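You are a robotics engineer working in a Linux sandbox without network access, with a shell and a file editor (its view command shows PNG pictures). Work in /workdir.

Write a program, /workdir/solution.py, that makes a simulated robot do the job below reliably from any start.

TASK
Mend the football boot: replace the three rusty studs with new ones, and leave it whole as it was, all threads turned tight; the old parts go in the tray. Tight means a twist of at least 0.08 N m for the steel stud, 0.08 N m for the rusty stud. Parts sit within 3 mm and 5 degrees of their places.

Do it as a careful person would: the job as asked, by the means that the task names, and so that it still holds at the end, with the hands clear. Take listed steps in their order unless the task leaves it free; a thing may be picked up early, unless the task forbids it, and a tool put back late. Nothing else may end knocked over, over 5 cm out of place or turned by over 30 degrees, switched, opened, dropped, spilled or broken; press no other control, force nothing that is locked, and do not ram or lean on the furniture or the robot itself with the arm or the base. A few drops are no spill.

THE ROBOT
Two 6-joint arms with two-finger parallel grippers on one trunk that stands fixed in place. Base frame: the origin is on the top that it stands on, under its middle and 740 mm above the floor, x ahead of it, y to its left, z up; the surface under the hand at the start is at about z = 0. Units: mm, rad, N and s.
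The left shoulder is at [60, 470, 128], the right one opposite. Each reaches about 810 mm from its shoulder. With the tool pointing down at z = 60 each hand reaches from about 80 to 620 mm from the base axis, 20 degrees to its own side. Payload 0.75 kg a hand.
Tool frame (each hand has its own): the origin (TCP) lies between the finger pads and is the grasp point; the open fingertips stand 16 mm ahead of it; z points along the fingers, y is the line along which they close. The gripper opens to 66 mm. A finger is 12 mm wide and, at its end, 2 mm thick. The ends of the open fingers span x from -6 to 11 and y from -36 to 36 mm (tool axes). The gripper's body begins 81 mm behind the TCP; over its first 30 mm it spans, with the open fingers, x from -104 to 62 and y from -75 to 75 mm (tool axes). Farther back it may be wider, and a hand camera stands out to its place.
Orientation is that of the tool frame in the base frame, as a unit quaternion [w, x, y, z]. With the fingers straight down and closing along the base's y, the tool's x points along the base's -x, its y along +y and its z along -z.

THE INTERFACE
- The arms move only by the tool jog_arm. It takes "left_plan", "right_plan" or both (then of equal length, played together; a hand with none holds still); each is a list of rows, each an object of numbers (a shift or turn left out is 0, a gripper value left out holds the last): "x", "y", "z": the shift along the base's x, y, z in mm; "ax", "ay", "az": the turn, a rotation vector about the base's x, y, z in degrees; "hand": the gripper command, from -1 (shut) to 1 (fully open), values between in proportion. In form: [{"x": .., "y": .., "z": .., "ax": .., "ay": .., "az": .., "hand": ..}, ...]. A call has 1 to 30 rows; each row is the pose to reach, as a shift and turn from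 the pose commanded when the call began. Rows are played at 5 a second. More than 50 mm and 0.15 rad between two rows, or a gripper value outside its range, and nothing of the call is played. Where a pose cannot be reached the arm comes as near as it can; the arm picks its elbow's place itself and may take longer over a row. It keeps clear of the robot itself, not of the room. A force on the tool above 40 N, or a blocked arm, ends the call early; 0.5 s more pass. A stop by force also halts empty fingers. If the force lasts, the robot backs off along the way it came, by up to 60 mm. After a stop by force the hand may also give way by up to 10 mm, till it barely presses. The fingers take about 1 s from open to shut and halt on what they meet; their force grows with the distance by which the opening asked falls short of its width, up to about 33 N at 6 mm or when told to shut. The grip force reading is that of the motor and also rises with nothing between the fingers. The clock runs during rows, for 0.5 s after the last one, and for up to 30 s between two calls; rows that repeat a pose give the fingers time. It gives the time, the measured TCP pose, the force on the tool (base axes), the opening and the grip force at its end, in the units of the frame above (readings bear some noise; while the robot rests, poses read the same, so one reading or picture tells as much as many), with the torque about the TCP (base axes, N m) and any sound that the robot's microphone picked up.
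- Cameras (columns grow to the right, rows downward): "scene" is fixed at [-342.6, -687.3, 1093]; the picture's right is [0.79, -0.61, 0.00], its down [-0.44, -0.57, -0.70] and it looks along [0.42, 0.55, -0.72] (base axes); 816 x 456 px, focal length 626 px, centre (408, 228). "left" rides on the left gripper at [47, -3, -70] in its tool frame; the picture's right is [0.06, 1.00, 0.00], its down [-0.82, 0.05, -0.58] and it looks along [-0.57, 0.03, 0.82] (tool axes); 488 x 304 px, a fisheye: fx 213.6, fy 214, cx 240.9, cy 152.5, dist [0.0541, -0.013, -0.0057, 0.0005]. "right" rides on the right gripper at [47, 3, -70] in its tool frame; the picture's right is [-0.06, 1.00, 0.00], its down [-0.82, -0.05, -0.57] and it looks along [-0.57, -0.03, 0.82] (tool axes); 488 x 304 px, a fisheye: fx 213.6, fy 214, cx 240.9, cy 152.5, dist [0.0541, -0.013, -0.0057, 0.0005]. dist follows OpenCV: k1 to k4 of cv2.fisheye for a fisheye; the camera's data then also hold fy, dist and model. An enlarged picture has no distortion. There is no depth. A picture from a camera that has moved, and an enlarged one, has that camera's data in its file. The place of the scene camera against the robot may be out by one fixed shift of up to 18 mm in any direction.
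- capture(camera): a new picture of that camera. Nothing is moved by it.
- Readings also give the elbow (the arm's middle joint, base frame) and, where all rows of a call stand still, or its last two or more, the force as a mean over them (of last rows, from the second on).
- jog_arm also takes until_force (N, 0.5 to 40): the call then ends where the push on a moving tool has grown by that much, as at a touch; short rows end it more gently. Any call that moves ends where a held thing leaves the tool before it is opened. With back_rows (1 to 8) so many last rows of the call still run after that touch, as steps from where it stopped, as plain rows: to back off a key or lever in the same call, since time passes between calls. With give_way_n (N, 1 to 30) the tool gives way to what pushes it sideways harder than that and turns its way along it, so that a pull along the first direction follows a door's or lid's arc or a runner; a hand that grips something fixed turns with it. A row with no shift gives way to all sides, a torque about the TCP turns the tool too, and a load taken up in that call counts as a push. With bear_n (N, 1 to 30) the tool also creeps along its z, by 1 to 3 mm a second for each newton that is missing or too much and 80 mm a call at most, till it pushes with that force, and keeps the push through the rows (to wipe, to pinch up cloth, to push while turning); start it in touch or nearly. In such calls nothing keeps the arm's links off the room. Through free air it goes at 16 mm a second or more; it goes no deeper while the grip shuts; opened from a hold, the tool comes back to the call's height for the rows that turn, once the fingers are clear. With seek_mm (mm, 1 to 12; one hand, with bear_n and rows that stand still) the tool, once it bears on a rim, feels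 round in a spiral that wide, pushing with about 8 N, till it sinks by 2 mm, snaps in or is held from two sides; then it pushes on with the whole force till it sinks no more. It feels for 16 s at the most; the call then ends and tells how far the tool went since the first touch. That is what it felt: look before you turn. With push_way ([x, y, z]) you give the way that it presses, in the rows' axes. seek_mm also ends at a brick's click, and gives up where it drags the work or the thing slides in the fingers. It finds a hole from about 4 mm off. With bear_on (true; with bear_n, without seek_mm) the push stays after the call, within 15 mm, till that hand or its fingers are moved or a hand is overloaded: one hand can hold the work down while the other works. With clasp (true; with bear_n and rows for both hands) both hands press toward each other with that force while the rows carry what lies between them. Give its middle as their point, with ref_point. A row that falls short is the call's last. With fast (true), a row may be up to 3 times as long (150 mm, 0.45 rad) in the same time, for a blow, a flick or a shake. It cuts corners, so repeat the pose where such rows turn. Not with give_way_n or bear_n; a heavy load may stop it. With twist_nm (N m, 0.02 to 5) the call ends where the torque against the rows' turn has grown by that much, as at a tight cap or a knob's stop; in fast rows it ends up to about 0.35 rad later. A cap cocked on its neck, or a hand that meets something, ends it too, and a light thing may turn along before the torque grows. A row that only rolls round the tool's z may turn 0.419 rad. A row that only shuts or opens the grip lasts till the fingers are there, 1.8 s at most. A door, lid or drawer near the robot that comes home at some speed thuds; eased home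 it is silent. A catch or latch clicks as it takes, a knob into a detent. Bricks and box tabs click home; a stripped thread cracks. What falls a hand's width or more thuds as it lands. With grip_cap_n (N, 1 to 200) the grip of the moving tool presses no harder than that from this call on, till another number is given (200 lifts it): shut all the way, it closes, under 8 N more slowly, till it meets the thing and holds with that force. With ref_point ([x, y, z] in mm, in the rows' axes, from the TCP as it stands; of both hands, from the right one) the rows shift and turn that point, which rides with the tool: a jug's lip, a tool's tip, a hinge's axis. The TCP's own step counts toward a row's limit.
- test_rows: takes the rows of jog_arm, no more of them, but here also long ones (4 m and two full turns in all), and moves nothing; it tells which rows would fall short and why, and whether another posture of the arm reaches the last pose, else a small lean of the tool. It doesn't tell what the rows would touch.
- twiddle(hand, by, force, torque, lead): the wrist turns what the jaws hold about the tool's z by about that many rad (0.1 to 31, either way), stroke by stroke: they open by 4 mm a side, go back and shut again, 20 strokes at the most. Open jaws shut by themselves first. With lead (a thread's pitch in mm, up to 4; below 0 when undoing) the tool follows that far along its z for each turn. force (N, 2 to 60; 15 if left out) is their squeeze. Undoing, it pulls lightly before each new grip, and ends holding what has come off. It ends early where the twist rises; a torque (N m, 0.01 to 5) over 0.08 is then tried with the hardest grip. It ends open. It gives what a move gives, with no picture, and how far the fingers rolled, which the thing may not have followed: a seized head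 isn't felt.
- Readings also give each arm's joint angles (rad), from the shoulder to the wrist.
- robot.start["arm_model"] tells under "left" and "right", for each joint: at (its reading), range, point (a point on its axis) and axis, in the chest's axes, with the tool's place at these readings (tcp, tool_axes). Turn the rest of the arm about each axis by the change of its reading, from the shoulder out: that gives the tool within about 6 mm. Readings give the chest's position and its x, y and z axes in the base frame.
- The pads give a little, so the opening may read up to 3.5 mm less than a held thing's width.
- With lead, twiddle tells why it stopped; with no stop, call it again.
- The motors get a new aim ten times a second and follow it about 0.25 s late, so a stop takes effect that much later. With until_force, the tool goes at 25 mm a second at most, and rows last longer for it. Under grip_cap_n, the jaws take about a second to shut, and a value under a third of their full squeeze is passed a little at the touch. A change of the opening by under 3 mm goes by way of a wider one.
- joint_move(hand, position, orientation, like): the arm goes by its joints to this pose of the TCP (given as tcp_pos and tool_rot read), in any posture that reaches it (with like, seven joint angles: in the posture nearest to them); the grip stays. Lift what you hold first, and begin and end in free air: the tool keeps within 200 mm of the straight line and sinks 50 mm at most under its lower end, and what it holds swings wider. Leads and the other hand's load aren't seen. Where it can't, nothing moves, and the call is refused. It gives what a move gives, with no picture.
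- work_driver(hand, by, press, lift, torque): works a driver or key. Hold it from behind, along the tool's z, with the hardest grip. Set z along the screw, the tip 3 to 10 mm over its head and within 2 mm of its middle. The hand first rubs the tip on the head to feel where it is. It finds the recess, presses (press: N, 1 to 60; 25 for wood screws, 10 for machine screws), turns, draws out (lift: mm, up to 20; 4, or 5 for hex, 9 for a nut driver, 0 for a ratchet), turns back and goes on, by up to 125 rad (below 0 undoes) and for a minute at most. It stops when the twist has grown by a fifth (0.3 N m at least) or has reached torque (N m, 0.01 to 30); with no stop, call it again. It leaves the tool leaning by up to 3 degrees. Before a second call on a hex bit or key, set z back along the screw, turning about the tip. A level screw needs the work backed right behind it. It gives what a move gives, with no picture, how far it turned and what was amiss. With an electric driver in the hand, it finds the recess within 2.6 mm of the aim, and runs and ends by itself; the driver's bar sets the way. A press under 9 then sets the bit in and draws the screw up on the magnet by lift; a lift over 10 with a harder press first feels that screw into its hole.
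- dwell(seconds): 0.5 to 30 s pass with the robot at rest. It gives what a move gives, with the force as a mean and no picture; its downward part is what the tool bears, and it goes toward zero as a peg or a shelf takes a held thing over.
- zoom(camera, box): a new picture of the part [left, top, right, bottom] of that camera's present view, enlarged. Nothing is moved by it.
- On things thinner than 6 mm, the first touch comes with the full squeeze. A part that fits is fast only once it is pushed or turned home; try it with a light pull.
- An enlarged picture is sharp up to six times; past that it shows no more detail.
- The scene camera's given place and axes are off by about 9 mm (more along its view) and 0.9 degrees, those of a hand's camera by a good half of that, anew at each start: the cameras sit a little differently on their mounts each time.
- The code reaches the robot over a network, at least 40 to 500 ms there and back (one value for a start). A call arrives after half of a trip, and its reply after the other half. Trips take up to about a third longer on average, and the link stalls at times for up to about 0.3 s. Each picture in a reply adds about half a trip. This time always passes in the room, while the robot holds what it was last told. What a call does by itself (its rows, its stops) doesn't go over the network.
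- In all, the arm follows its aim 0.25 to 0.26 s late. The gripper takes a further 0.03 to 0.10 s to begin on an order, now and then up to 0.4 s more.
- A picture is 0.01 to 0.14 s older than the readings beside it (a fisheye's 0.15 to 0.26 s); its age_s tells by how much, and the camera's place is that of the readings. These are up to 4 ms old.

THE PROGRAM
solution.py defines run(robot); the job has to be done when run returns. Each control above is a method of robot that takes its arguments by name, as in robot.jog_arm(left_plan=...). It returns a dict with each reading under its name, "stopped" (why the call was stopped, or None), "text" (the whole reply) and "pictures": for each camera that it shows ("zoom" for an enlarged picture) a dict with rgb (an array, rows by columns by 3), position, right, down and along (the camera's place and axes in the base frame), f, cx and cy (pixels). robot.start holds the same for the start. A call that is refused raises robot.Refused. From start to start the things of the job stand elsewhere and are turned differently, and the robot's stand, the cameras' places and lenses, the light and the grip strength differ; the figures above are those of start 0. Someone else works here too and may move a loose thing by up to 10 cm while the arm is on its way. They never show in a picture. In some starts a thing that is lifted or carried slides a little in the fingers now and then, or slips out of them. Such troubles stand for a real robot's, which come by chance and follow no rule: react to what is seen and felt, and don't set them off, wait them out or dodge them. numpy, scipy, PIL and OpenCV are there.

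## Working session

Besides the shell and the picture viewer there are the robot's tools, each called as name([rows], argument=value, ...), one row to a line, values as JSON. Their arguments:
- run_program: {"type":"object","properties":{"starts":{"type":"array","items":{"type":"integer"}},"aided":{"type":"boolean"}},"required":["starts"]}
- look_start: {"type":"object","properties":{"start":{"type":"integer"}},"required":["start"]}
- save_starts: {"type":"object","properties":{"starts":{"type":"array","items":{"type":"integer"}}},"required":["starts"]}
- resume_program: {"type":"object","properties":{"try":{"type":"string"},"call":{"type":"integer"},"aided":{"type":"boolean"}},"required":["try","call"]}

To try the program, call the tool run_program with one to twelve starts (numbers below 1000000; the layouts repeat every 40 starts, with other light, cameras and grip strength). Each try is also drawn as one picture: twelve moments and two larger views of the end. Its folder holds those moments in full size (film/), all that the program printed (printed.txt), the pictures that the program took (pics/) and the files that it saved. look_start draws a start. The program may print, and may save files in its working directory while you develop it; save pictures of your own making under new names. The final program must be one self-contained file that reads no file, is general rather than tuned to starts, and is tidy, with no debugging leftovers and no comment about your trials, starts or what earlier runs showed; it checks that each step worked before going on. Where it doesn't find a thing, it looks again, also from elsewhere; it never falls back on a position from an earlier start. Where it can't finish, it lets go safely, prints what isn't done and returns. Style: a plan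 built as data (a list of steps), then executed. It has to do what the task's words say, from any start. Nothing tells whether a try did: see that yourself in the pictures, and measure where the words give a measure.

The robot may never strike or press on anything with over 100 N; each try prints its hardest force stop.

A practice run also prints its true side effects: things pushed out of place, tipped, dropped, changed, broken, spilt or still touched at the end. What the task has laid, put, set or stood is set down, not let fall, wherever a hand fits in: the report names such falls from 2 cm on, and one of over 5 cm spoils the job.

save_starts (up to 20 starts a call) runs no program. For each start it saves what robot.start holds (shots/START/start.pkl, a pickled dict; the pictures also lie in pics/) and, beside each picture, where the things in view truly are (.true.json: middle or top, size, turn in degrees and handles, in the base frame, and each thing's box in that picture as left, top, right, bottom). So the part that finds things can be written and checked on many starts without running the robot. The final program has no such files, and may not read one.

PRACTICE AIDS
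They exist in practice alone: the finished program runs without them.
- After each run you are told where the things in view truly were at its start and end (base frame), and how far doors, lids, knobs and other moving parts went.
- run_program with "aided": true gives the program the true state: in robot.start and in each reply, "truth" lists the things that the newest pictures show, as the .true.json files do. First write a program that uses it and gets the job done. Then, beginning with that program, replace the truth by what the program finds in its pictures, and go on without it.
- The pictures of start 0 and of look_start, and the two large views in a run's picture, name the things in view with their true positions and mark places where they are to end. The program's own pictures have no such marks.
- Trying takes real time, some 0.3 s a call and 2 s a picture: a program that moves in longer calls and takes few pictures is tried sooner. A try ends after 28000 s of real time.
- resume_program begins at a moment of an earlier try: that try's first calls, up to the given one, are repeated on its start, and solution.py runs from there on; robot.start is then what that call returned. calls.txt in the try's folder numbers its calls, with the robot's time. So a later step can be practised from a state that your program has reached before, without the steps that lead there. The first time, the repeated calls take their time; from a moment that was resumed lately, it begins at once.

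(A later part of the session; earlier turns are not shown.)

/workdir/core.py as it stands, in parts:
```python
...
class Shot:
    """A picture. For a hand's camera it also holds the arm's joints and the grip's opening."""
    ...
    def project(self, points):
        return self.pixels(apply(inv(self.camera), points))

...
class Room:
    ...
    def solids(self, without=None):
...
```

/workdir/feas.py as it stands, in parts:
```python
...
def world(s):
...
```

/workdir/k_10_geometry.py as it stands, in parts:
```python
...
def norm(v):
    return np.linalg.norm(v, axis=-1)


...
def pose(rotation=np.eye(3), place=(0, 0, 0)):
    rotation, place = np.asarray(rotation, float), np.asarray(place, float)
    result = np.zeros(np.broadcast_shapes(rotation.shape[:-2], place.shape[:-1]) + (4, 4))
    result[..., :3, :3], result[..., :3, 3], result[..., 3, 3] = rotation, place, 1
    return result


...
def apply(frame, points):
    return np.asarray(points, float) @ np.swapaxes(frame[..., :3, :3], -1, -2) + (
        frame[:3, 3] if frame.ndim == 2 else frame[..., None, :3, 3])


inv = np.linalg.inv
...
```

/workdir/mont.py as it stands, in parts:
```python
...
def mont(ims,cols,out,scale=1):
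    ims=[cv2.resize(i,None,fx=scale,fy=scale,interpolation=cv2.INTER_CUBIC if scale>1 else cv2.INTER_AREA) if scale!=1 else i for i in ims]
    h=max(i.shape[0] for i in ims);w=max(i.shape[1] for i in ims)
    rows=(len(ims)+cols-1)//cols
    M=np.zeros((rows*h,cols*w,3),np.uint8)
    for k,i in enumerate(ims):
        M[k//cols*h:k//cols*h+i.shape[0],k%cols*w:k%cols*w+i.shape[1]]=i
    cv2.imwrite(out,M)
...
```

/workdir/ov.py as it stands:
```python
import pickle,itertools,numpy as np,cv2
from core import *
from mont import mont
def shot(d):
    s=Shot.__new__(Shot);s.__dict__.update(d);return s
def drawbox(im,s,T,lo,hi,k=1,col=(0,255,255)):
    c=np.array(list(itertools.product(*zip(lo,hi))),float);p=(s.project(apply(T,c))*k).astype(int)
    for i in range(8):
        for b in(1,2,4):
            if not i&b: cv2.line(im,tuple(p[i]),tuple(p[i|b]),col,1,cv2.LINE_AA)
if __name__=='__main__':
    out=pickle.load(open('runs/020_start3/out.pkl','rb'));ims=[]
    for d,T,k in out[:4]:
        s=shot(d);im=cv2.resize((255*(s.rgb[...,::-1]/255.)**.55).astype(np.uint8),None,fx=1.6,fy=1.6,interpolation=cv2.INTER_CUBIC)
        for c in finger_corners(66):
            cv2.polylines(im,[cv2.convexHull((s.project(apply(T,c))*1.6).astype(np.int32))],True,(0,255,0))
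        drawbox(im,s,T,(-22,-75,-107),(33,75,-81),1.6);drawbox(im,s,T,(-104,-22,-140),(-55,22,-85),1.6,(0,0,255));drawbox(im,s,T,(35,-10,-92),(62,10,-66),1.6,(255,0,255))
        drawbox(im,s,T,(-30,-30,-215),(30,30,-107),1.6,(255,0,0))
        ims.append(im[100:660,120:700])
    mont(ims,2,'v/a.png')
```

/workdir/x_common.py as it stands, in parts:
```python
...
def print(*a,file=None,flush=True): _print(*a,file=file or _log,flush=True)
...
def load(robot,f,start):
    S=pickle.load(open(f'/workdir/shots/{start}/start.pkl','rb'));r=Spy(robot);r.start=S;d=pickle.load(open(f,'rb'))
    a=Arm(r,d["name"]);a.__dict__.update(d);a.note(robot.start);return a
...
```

```bash
cd /workdir && for s in 1 5 10 11 15 17 22 23 27 29 31 32; do echo "== $s"; cat runs/022_start$s/log.txt | cut -c1-210; done
```

```text
== 1
guess [240. -25.] 0.0 0.9793103448275862 [244.71 -37.06   4.39] 2.820918186099273
red [0.07 0.95 0.95 0.08 0.07 0.92]
[237.58 -37.25] 1.2708600503801026 [1, 2, 5]
[ 0.17  0.23 -0.23 -0.52  0.67  2.24  0.11 -0.08 -0.07  0.38  0.24  0.02 -0.23 -0.42  0.09] 4 0.6812811250859481 [-0.28  0.49 -0.01 -0.42 -0.   -0.04]
[-1.29 -0.14  0.31  1.35  2.49 -2.94 -0.24 -0.03  0.05 -0.06 -0.02  0.02  0.23  0.42 -1.39] 4 0.865936796924674 [ 6.37  1.38 -0.43  0.51  0.22 -0.42]
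== 5
guess [292.5 -15. ] 5.0 0.9403973509933775 [292.49 -18.57  10.49] 3.7975663252316973
red [0.13 1.03 1.   0.13 0.16 0.96]
[287.19 -37.53] 0.7905616477902012 [1, 2, 5]
[ 0.11  0.47 -0.58 -0.82  2.18  2.85 -0.01 -0.1   0.03  0.03 -0.1   0.02 -0.    1.47  0.35] 4 0.8861611832035192 [ 3.97 -0.43 -2.06 -0.25  0.14  0.01]
[ 0.09  0.58  0.21 -0.65  0.84  4.16 -0.12 -0.04  0.02  0.23  0.09 -0.02  0.   -1.47  0.66] 4 0.8036041736038736 [ 8.67  2.49 -4.67  0.25  0.3  -0.3 ]
== 10
guess [190.  20.] 0.0 0.9672131147540983 [186.14  19.03   2.34] -0.721088112788645
red [0.1  0.95 0.96 0.1  0.09 0.92]
[186.32  12.68] 0.1575874808809757 [1, 2, 5]
[-0.36  0.07 -0.19  1.23  1.24 -1.37  0.3  -0.03 -0.01  0.05  0.32 -0.01  0.05  0.28  0.41] 4 0.7151522028290133 [ 2.22 -3.19 -7.51  0.05  0.36  0.05]
[-0.14  0.03  0.33  0.57  0.81  2.28  0.06 -0.1   0.17  0.11 -0.09 -0.02 -0.05 -0.28 -1.1 ] 4 0.9057231970821292 [ 2.25  5.29 -2.83 -0.16  0.16 -0.28]
== 11
guess [302.5  62.5] 0.0 0.9453551912568307 [308.87  64.63   1.56] -1.3189978925111312
red [0.12 1.01 1.01 0.12 0.12 0.98]
[289.56  64.09] 0.08169982782295805 [1, 2, 5]
[-1.04 -0.11 -0.1   3.3   0.55 -2.97  0.07 -0.04 -0.1  -0.16 -0.1  -0.02  0.03 -0.66  1.63] 4 0.9330507021650787 [ 1.99 -2.17  1.08  0.21  0.11 -0.43]
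[-0.74 -0.28  0.07  1.79  0.3   0.96  0.01  0.02  0.2  -0.42 -0.25 -0.01 -0.03  0.66 -2.16] 4 0.9431843569946341 [ 2.18 -0.89  0.13 -0.01  0.08  0.03]
== 15
guess [290.  10.] 0.0 0.9567901234567902 [292.94  11.06  -1.37] -1.362201392136877
red [0.13 1.01 1.02 0.14 0.11 0.99]
[290.66   9.45] -0.41053947060177487 [1, 2, 5]
[-0.64 -0.29 -0.08  0.84  0.32 -1.57  0.27 -0.05 -0.03  0.08  0.03 -0.01  0.06 -0.53 -0.06] 4 0.7301131749468178 [ 0.74 -1.4   1.77  0.18  0.11 -0.2 ]
[-0.3  -0.08  0.28  1.65 -0.86  0.3  -0.27 -0.02  0.04 -0.07 -0.04 -0.   -0.06  0.53 -2.92] 4 0.700191800702307 [-1.75  2.75  1.64 -0.17 -0.23 -0.16]
== 17
guess [292.5  37.5] 0.0 0.9696969696969697 [299.71  32.56   9.22] 1.3247065849336734
red [ 0.02  0.87  0.86  0.01 -0.01  0.82]
[290.01  12.23] -0.5871385426292537 [1, 2, 5]
[-1.33 -0.13 -0.18  1.09  2.59  1.21  0.08 -0.08 -0.02  0.52 -0.04  0.01  0.34 -0.21  0.2 ] 4 0.6336939303267558 [ 1.82  2.14 -2.9   0.07 -0.   -0.58]
[ 0.71 -0.33  0.47 -0.36 -2.44  0.43 -0.08 -0.03  0.08 -0.18  0.09 -0.   -0.34  0.21 -2.64] 4 0.9046858142661843 [-0.98 -0.27 -2.84  0.18  0.06 -0.18]
== 22
guess [247.5  67.5] 0.0 0.9542857142857143 [248.22  64.45   4.85] 0.16541450067950653
red [0.2  1.17 1.08 0.19 0.28 1.06]
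[243.2   63.46] 0.11658408653604665 [1, 2, 5]
[-0.69  0.38 -0.08  1.56  0.49 -0.55  0.14  0.05 -0.02  0.02  0.33 -0.01  0.15  0.72  0.7 ] 4 0.7010412221147352 [ 2.06 -2.16 -0.47  0.    0.17 -0.2 ]
[ 0.07  0.17  0.16 -0.34 -0.63 -1.15  0.12 -0.02  0.06 -0.09  0.23  0.01 -0.15 -0.72  0.36] 4 0.6839742547981169 [-3.49  1.01  2.6   0.29 -0.04 -0.47]
== 23
guess [310. -35.] 0.0 0.9626865671641791 [311.18 -44.49   7.62] 0.22623352366138574
red [0.1  0.99 0.97 0.1  0.07 0.93]
[292.8  -35.69] 0.4117960895627795 [1, 2, 5]
[-1.49 -0.22 -0.28  4.25 -0.03 -1.1   0.21 -0.1  -0.02  0.32 -0.02 -0.01 -0.02 -1.14 -0.08] 4 0.7118605217473735 [ 0.82  0.49 -5.61 -0.38  0.14  0.04]
[-2.3  -0.39  0.31  4.52  0.96 -1.02 -0.26 -0.14 -0.04  0.22 -0.04  0.01  0.02  1.14 -1.62] 4 0.9047499394146734 [-10.28  -0.65   1.09  -0.23  -0.03  -0.14]
== 27
guess [260. -70.] 0.0 0.926829268292683 [254.72 -66.34  -1.19] -0.04264312120487538
red [0.11 1.   1.01 0.09 0.11 0.96]
[283.49 -90.29] -0.1945418311200187 [1, 2, 5]
[ 2.09  0.91 -0.28 -7.01  2.53  1.16  0.05 -0.1   0.03  0.59  0.51  0.01 -0.03  2.57  2.12] 4 0.8285407966117451 [ 2.25  4.04  0.39 -0.61  0.21  0.06]
[ 1.33  0.62  0.46 -2.34 -0.62 -0.08 -0.25  0.03  0.04 -0.79  0.58  0.    0.03 -2.57  0.45] 4 1.01236740251172 [-0.5  -5.03 10.46  0.7  -0.17 -0.17]
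== 29
guess [202.5  35. ] -5.000000000000008 0.9476744186046512 [203.87  31.31   6.72] -1.8536074558629265
red [0.12 1.   1.01 0.12 0.1  0.97]
[189.19  13.66] -0.8611956202121943 [1, 2, 5]
[-1.83 -0.08 -0.03  3.97  2.24 -2.19  0.05 -0.07 -0.02  0.27 -0.54 -0.02  0.15 -0.18  0.12] 4 1.0430316627206822 [ 0.05 -1.96 -8.03  0.18 -0.08 -0.1 ]
[-0.26 -0.3   0.62  1.8  -0.87  2.71  0.02  0.02  0.12 -0.68 -0.09 -0.02 -0.15  0.18 -2.22] 4 0.8221323378287012 [ 2.57 -4.75  3.76  0.98 -0.06 -0.19]
== 31
guess [220.   77.5] 0.0 0.9672131147540983 [218.31  80.06   3.99] 0.9138596789480236
red [0.14 0.99 1.   0.11 0.12 0.98]
[233.89  59.93] 0.1772627937702045 [1, 2, 5]
[ 1.16  0.14 -0.48 -3.97  1.91  1.32  0.08  0.03  0.02  0.08 -0.13  0.01 -0.33  0.11 -0.19] 4 0.6558646622782516 [-0.88 -0.89  0.52 -0.2  -0.18  0.01]
[-0.68 -0.48  0.35  2.99  0.34  0.04  0.03  0.    0.17 -0.34 -0.29 -0.    0.33 -0.11 -1.03] 4 0.8465217794425 [  2.34  -1.35 -13.63   0.2    0.14   0.09]
== 32
guess [297.5  75. ] 0.0 0.9230769230769231 [302.47  74.97   8.06] -0.46848567093980026
red [0.1  0.96 0.94 0.07 0.08 0.9 ]
[287.31  66.58] -0.48372529901362243 [1, 2, 5]
[-0.69 -0.03  0.22  2.37  1.38 -1.7  -0.01 -0.11 -0.05  0.11  0.52 -0.01  0.36 -0.29  1.28] 4 0.8051178457633513 [-3.67  0.85  5.25 -0.25 -0.08 -0.11]
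[ 1.8   0.17  0.3  -4.36 -0.34  1.49  0.02  0.02  0.01  0.11  0.27 -0.01 -0.36  0.29 -0.35] 4 1.3234833432638375 [ 7.55  6.51 -8.72 -0.26  0.18 -0.25]
```

```bash
cd /workdir && cat mont.py && cat > sv.py <<'E'
import pickle,glob,numpy as np,cv2,re
from core import *
from mont import mont
np.set_printoptions(precision=2,suppress=True,linewidth=200)
def shot(d):
    s=Shot.__new__(Shot);s.__dict__.update(d);return s
def data(pat='runs/02[12]_start*'):
    D={}
    for d in sorted(glob.glob(pat)):
        try: out,boot,arms=pickle.load(open(d+'/out.pkl','rb'))
        except Exception as e: continue
        D[int(d.split('start')[1])]=dict(boot=boot,arms=arms,wide=[(shot(o[2]),o[3],o[1]) for o in out if o[0]=='wide'],near=[(shot(o[2]),o[3]) for o in out if o[0]=='near'])
    return D
E
python3 -c "
from sv import *
D=data()
mont([w[0].rgb[...,::-1] for s in (1,5,10,22) for w in D[s]['wide']],7,'v/a.png',) 
im=cv2.imread('v/a.png');cv2.imwrite('v/a.png',cv2.resize(im,None,fx=.58,fy=.58,interpolation=cv2.INTER_AREA));print(im.shape)
"
```

```text
import sys,cv2,numpy as np
def mont(ims,cols,out,scale=1):
    ims=[cv2.resize(i,None,fx=scale,fy=scale,interpolation=cv2.INTER_CUBIC if scale>1 else cv2.INTER_AREA) if scale!=1 else i for i in ims]
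    h=max(i.shape[0] for i in ims);w=max(i.shape[1] for i in ims)
    rows=(len(ims)+cols-1)//cols
    M=np.zeros((rows*h,cols*w,3),np.uint8)
    for k,i in enumerate(ims):
        M[k//cols*h:k//cols*h+i.shape[0],k%cols*w:k%cols*w+i.shape[1]]=i
    cv2.imwrite(out,M)
if __name__=='__main__':
    out,cols,scale=sys.argv[1],int(sys.argv[2]),float(sys.argv[3])
    ims=[]
    for f in sys.argv[4:]:
        i=cv2.imread(f); 
        cv2.putText(i,'/'.join(f.split('/')[-3:]).replace('pics/','')[-34:],(3,12),0,0.4,(0,255,255),1)
        ims.append(i)
    mont(ims,cols,out,scale)
(1952, 3416, 3)
```

View /workdir/v/a.png

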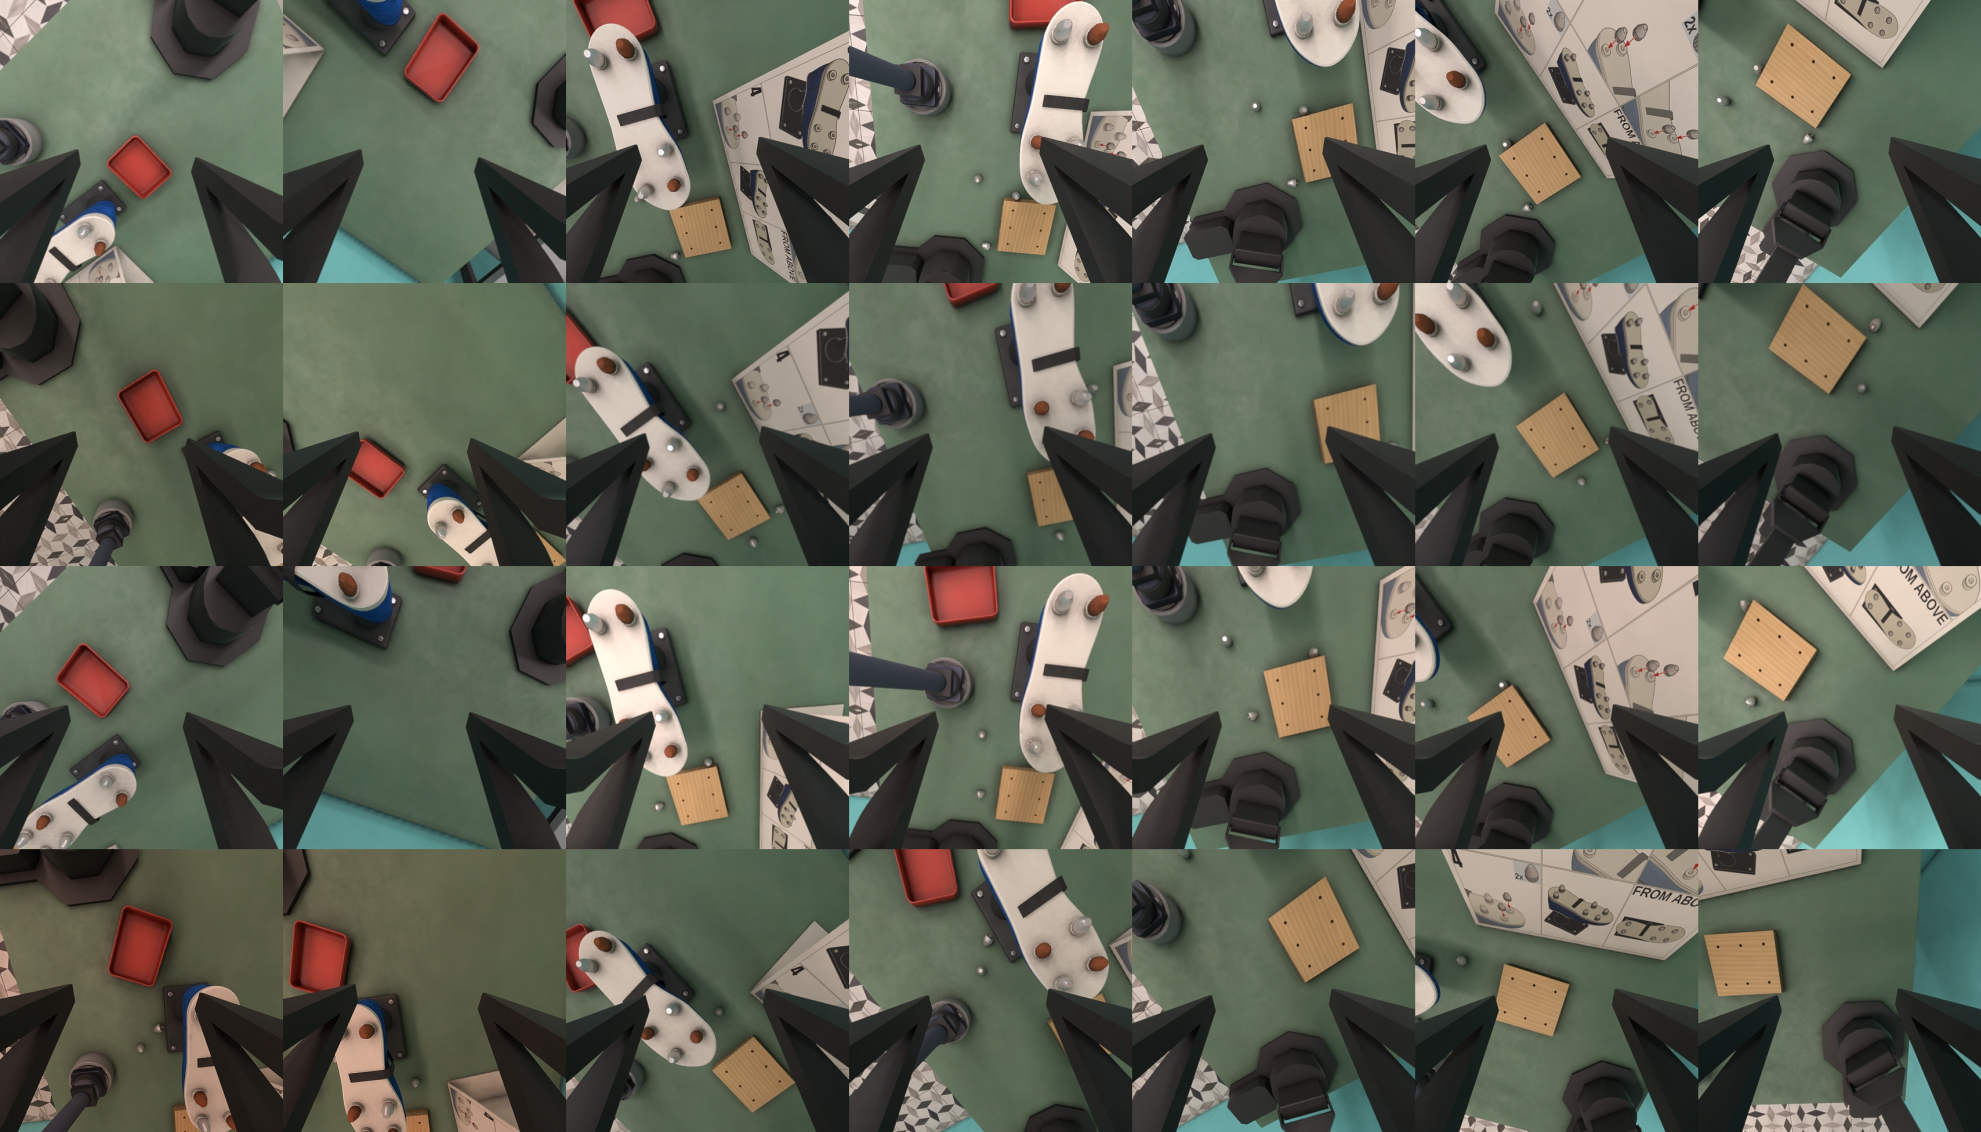

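```bash
cd /workdir && python3 -c "
from sv import *
D=data();ims=[]
for s in D:
    for sh,t in D[s]['near'][::2][:6]:
        p=sh.project(np.array(t['centre'],float));d=norm(sh.camera[:3,3]-t['centre']);r=45*sh.focal[0]/d
        im=cv2.getRectSubPix(sh.rgb[...,::-1].copy(),(int(2*r),int(2*r)),tuple(map(float,p)));im=cv2.resize(im,(150,150),interpolation=cv2.INTER_AREA)
        cv2.putText(im,f\"{s} {t['tilt']} {d:.0f}\",(2,10),0,.35,(0,255,255));cv2.circle(im,(75,75),1,(0,0,255),-1);ims.append(im)
mont(ims,12,'v/a.png')
"
```

```text
(no output)
```

View /workdir/v/a.png

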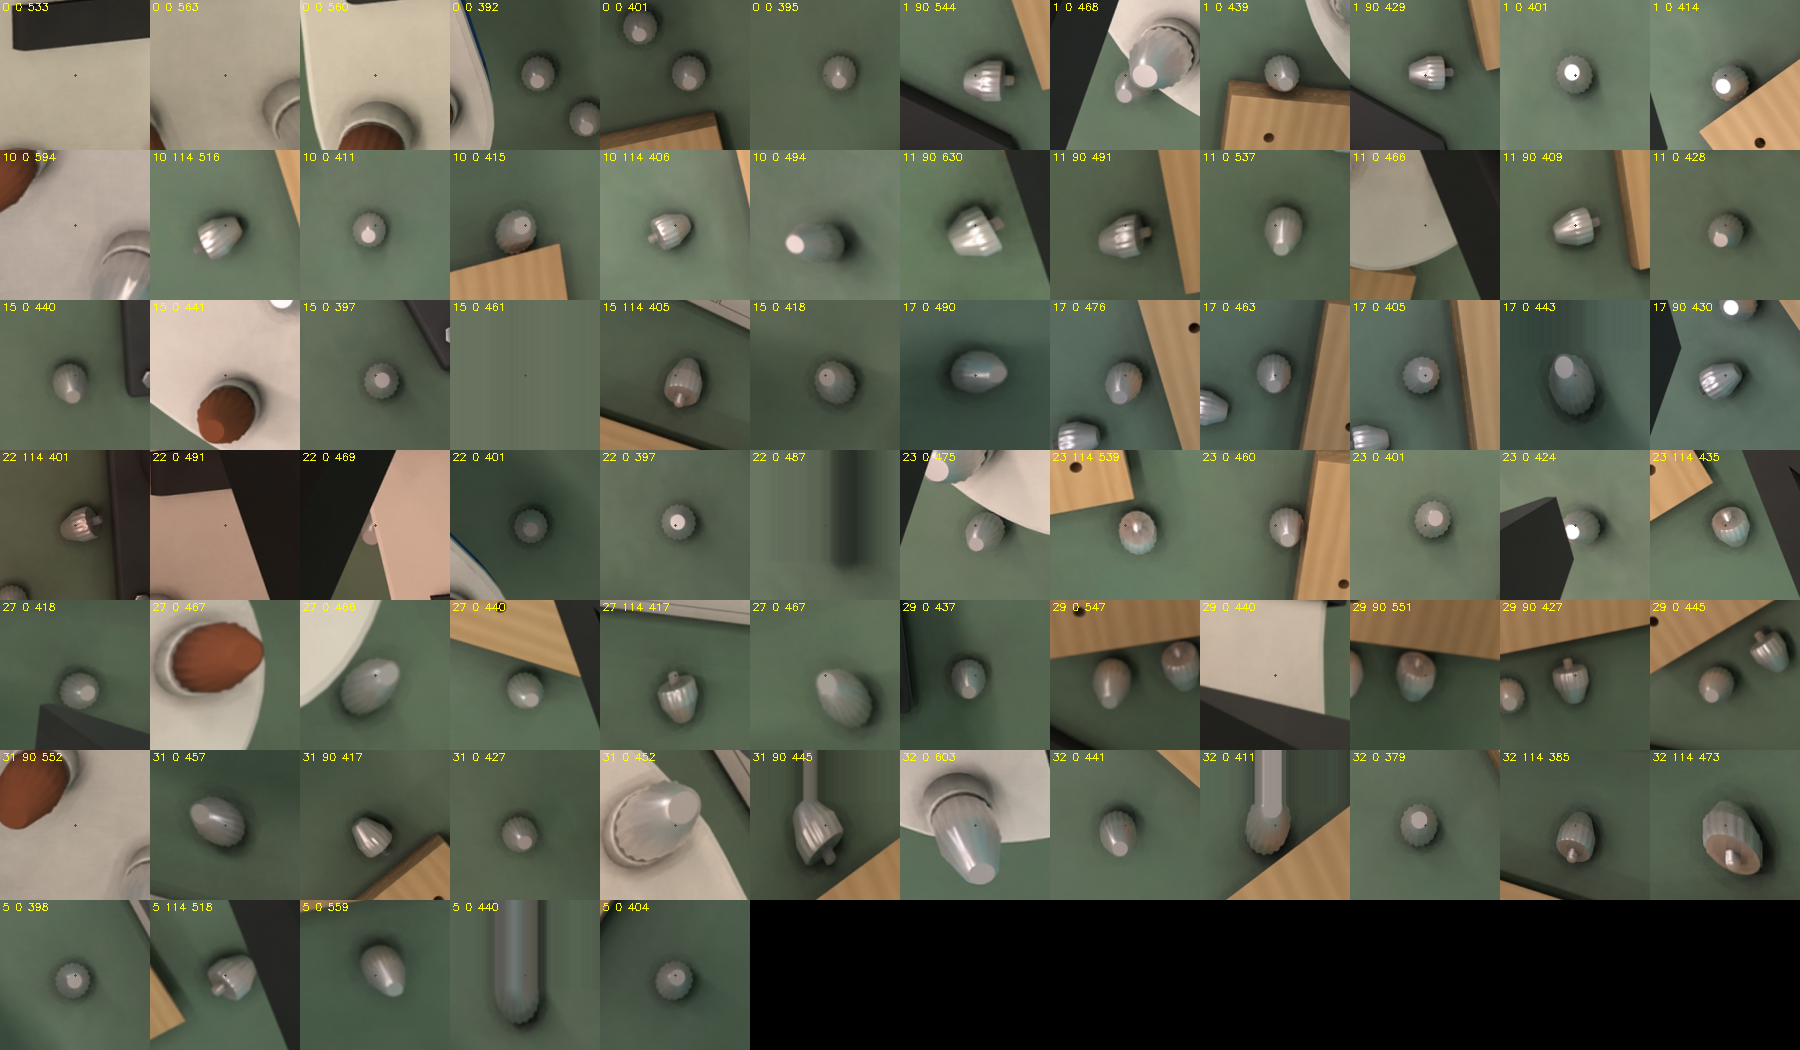

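```bash
cd /workdir && cat > t1.py <<'E'
from sv import *
D=data();ims=[]
def feats(rgb,b=1.0):
    l=np.log(cv2.GaussianBlur(rgb.astype(np.float32),(0,0),b)+5);return l[...,1]-(l[...,0]+l[...,2])/2,l[...,0]-l[...,2],l.mean(2)
for s,k in((1,4),(22,3),(22,0),(17,5),(29,6),(31,5)):
    sh=D[s]['wide'][k][0];g,w,l=feats(sh.rgb)
    ims+=[sh.rgb[...,::-1],cv2.applyColorMap(np.clip((g+.2)/.6*255,0,255).astype(np.uint8),cv2.COLORMAP_TURBO),cv2.applyColorMap(np.clip((w+.4)/1.4*255,0,255).astype(np.uint8),cv2.COLORMAP_TURBO)]
mont(ims,6,'v/a.png',.65)
for s in D:
    o=[]
    for sh,_,n in D[s]['wide'][:4:3]:
        g,w,l=feats(sh.rgb);m=(g>.1)&(sh.hidden==0)&(w>-.3);o+=[n[0],np.percentile(g[m],[5,50,95]),np.percentile(w[m],[5,50,95]),np.percentile(l[m],[5,50,95])]
    print(s,*o)
E
python3 t1.py
```

```text
0 l [0.15 0.19 0.22] [0.08 0.11 0.14] [3.84 4.56 4.74] r [0.13 0.16 0.2 ] [0.05 0.11 0.13] [4.24 4.53 4.74]
1 l [0.12 0.15 0.19] [0.   0.04 0.07] [4.59 4.84 4.96] r [0.12 0.15 0.19] [0.01 0.05 0.07] [4.51 4.8  4.95]
10 l [0.12 0.15 0.19] [0.   0.05 0.07] [4.44 4.63 4.81] r [0.11 0.15 0.18] [0.04 0.07 0.1 ] [4.42 4.7  4.92]
11 l [0.14 0.18 0.21] [0.05 0.09 0.12] [4.22 4.65 4.8 ] r [0.14 0.16 0.2 ] [0.07 0.12 0.14] [4.36 4.63 4.76]
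15 l [0.13 0.16 0.19] [0.09 0.11 0.14] [4.54 4.71 4.83] r [0.12 0.15 0.18] [0.05 0.08 0.11] [4.41 4.74 4.87]
17 l [0.12 0.15 0.18] [-0.06 -0.03 -0.01] [4.46 4.63 4.76] r [0.12 0.14 0.18] [-0.09 -0.05 -0.02] [4.44 4.69 4.83]
22 l [0.1  0.13 0.16] [0.23 0.26 0.29] [4.21 4.45 4.61] r [0.13 0.16 0.2 ] [0.03 0.07 0.1 ] [4.27 4.55 4.74]
23 l [0.12 0.15 0.19] [0.03 0.07 0.11] [4.62 4.86 4.96] r [0.11 0.14 0.18] [0.05 0.09 0.12] [4.54 4.79 4.96]
27 l [0.13 0.16 0.19] [0.08 0.11 0.14] [4.47 4.69 4.81] r [0.14 0.16 0.2 ] [0.03 0.08 0.1 ] [4.45 4.77 4.9 ]
29 l [0.13 0.18 0.2 ] [0.04 0.08 0.1 ] [4.1  4.54 4.71] r [0.13 0.16 0.2 ] [0.08 0.12 0.14] [4.14 4.47 4.67]
31 l [0.13 0.16 0.2 ] [0.03 0.07 0.1 ] [4.35 4.65 4.77] r [0.13 0.16 0.19] [0.08 0.11 0.14] [4.32 4.6  4.75]
32 l [0.12 0.16 0.19] [-0.01  0.03  0.07] [4.39 4.64 4.77] r [0.12 0.16 0.2 ] [0.01 0.06 0.09] [4.3  4.56 4.72]
5 l [0.13 0.17 0.19] [0.1  0.13 0.15] [4.35 4.57 4.69] r [0.13 0.16 0.2 ] [-0.    0.05  0.07] [4.31 4.6  4.74]
```

View /workdir/v/a.png

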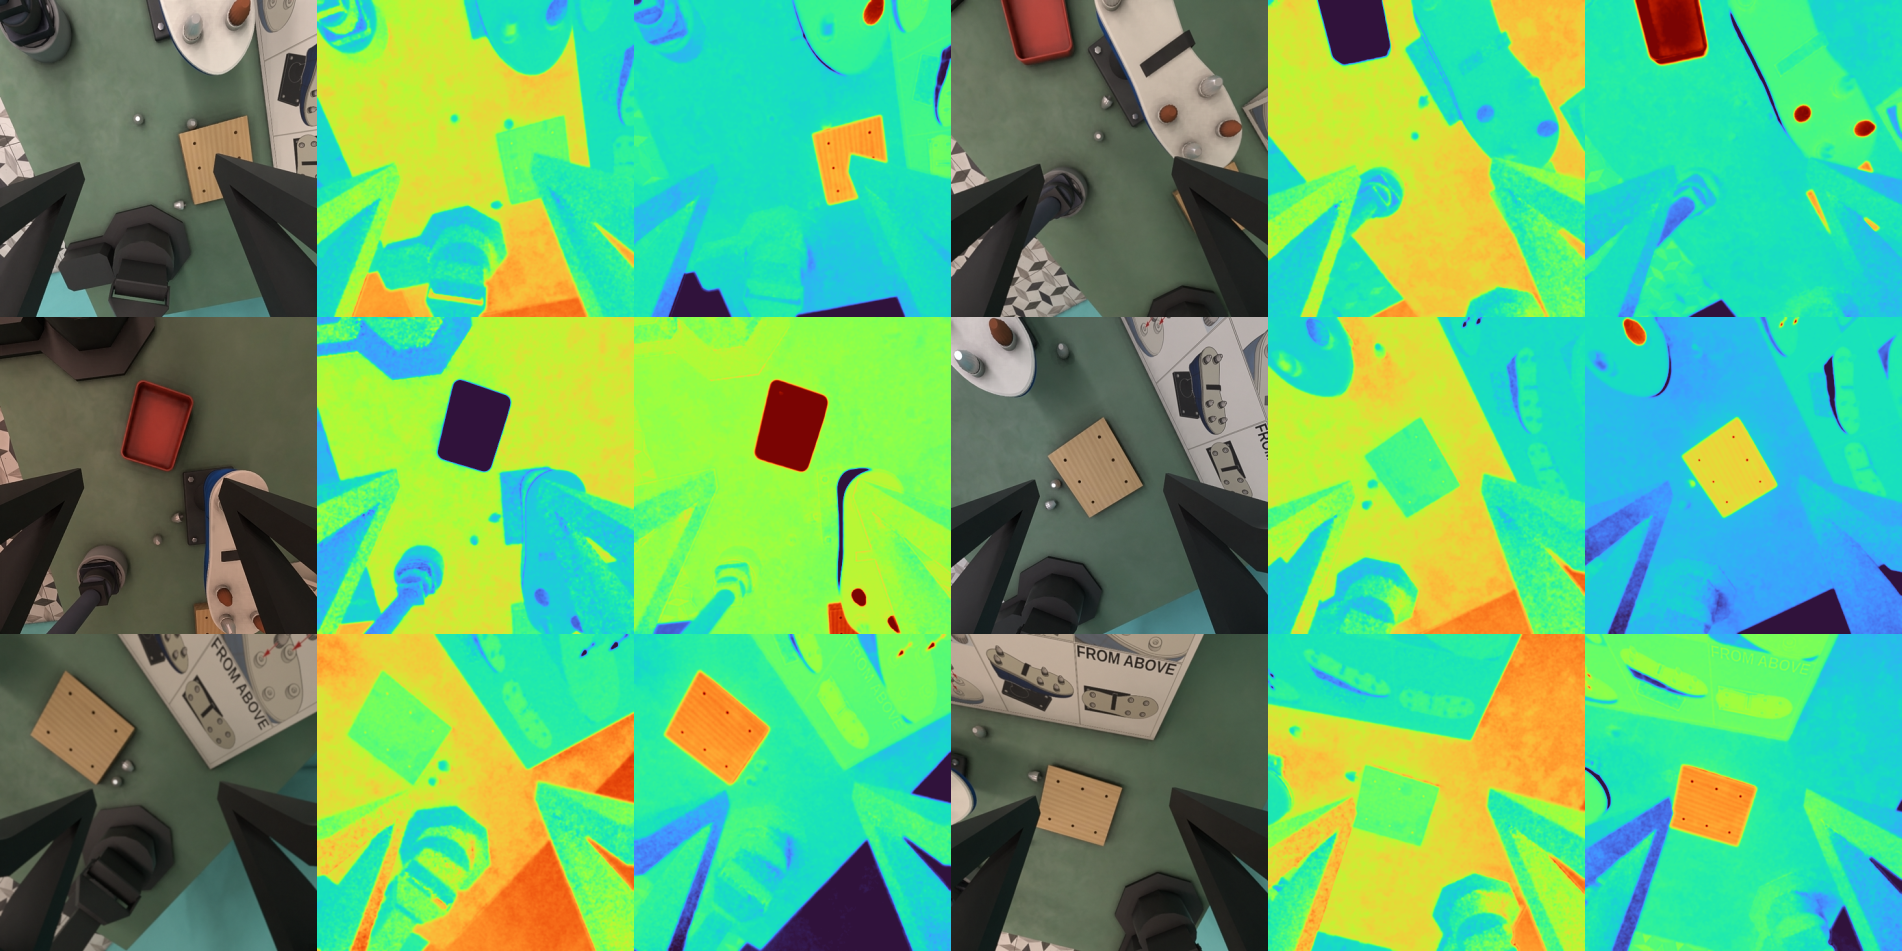

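```bash
cd /workdir && cat > t2.py <<'E'
from sv import *
from ov import drawbox
from feas import world
D=data();ims=[]
for s,k in((1,2),(1,5),(22,0),(22,4),(10,3),(10,6)):
    arms,room,loose=world(s);sh=D[s]['wide'][k][0]
    room.boot=D[s]['boot']
    im=cv2.resize((255*(sh.rgb[...,::-1]/255.)**.6).astype(np.uint8),None,fx=1.3,fy=1.3,interpolation=cv2.INTER_CUBIC)
    for f,h,r in room.solids():
        h=np.array(h,float)+r
        if h[2]>800: f=f@pose(place=[0,0,150]);h[2]=150
        if (apply(inv(sh.camera),f[:3,3])[2]>100): drawbox(im,sh,f,-h,h,1.3)
    ims.append(im)
mont(ims,3,'v/a.png')
E
python3 t2.py
```

```text
(no output)
```

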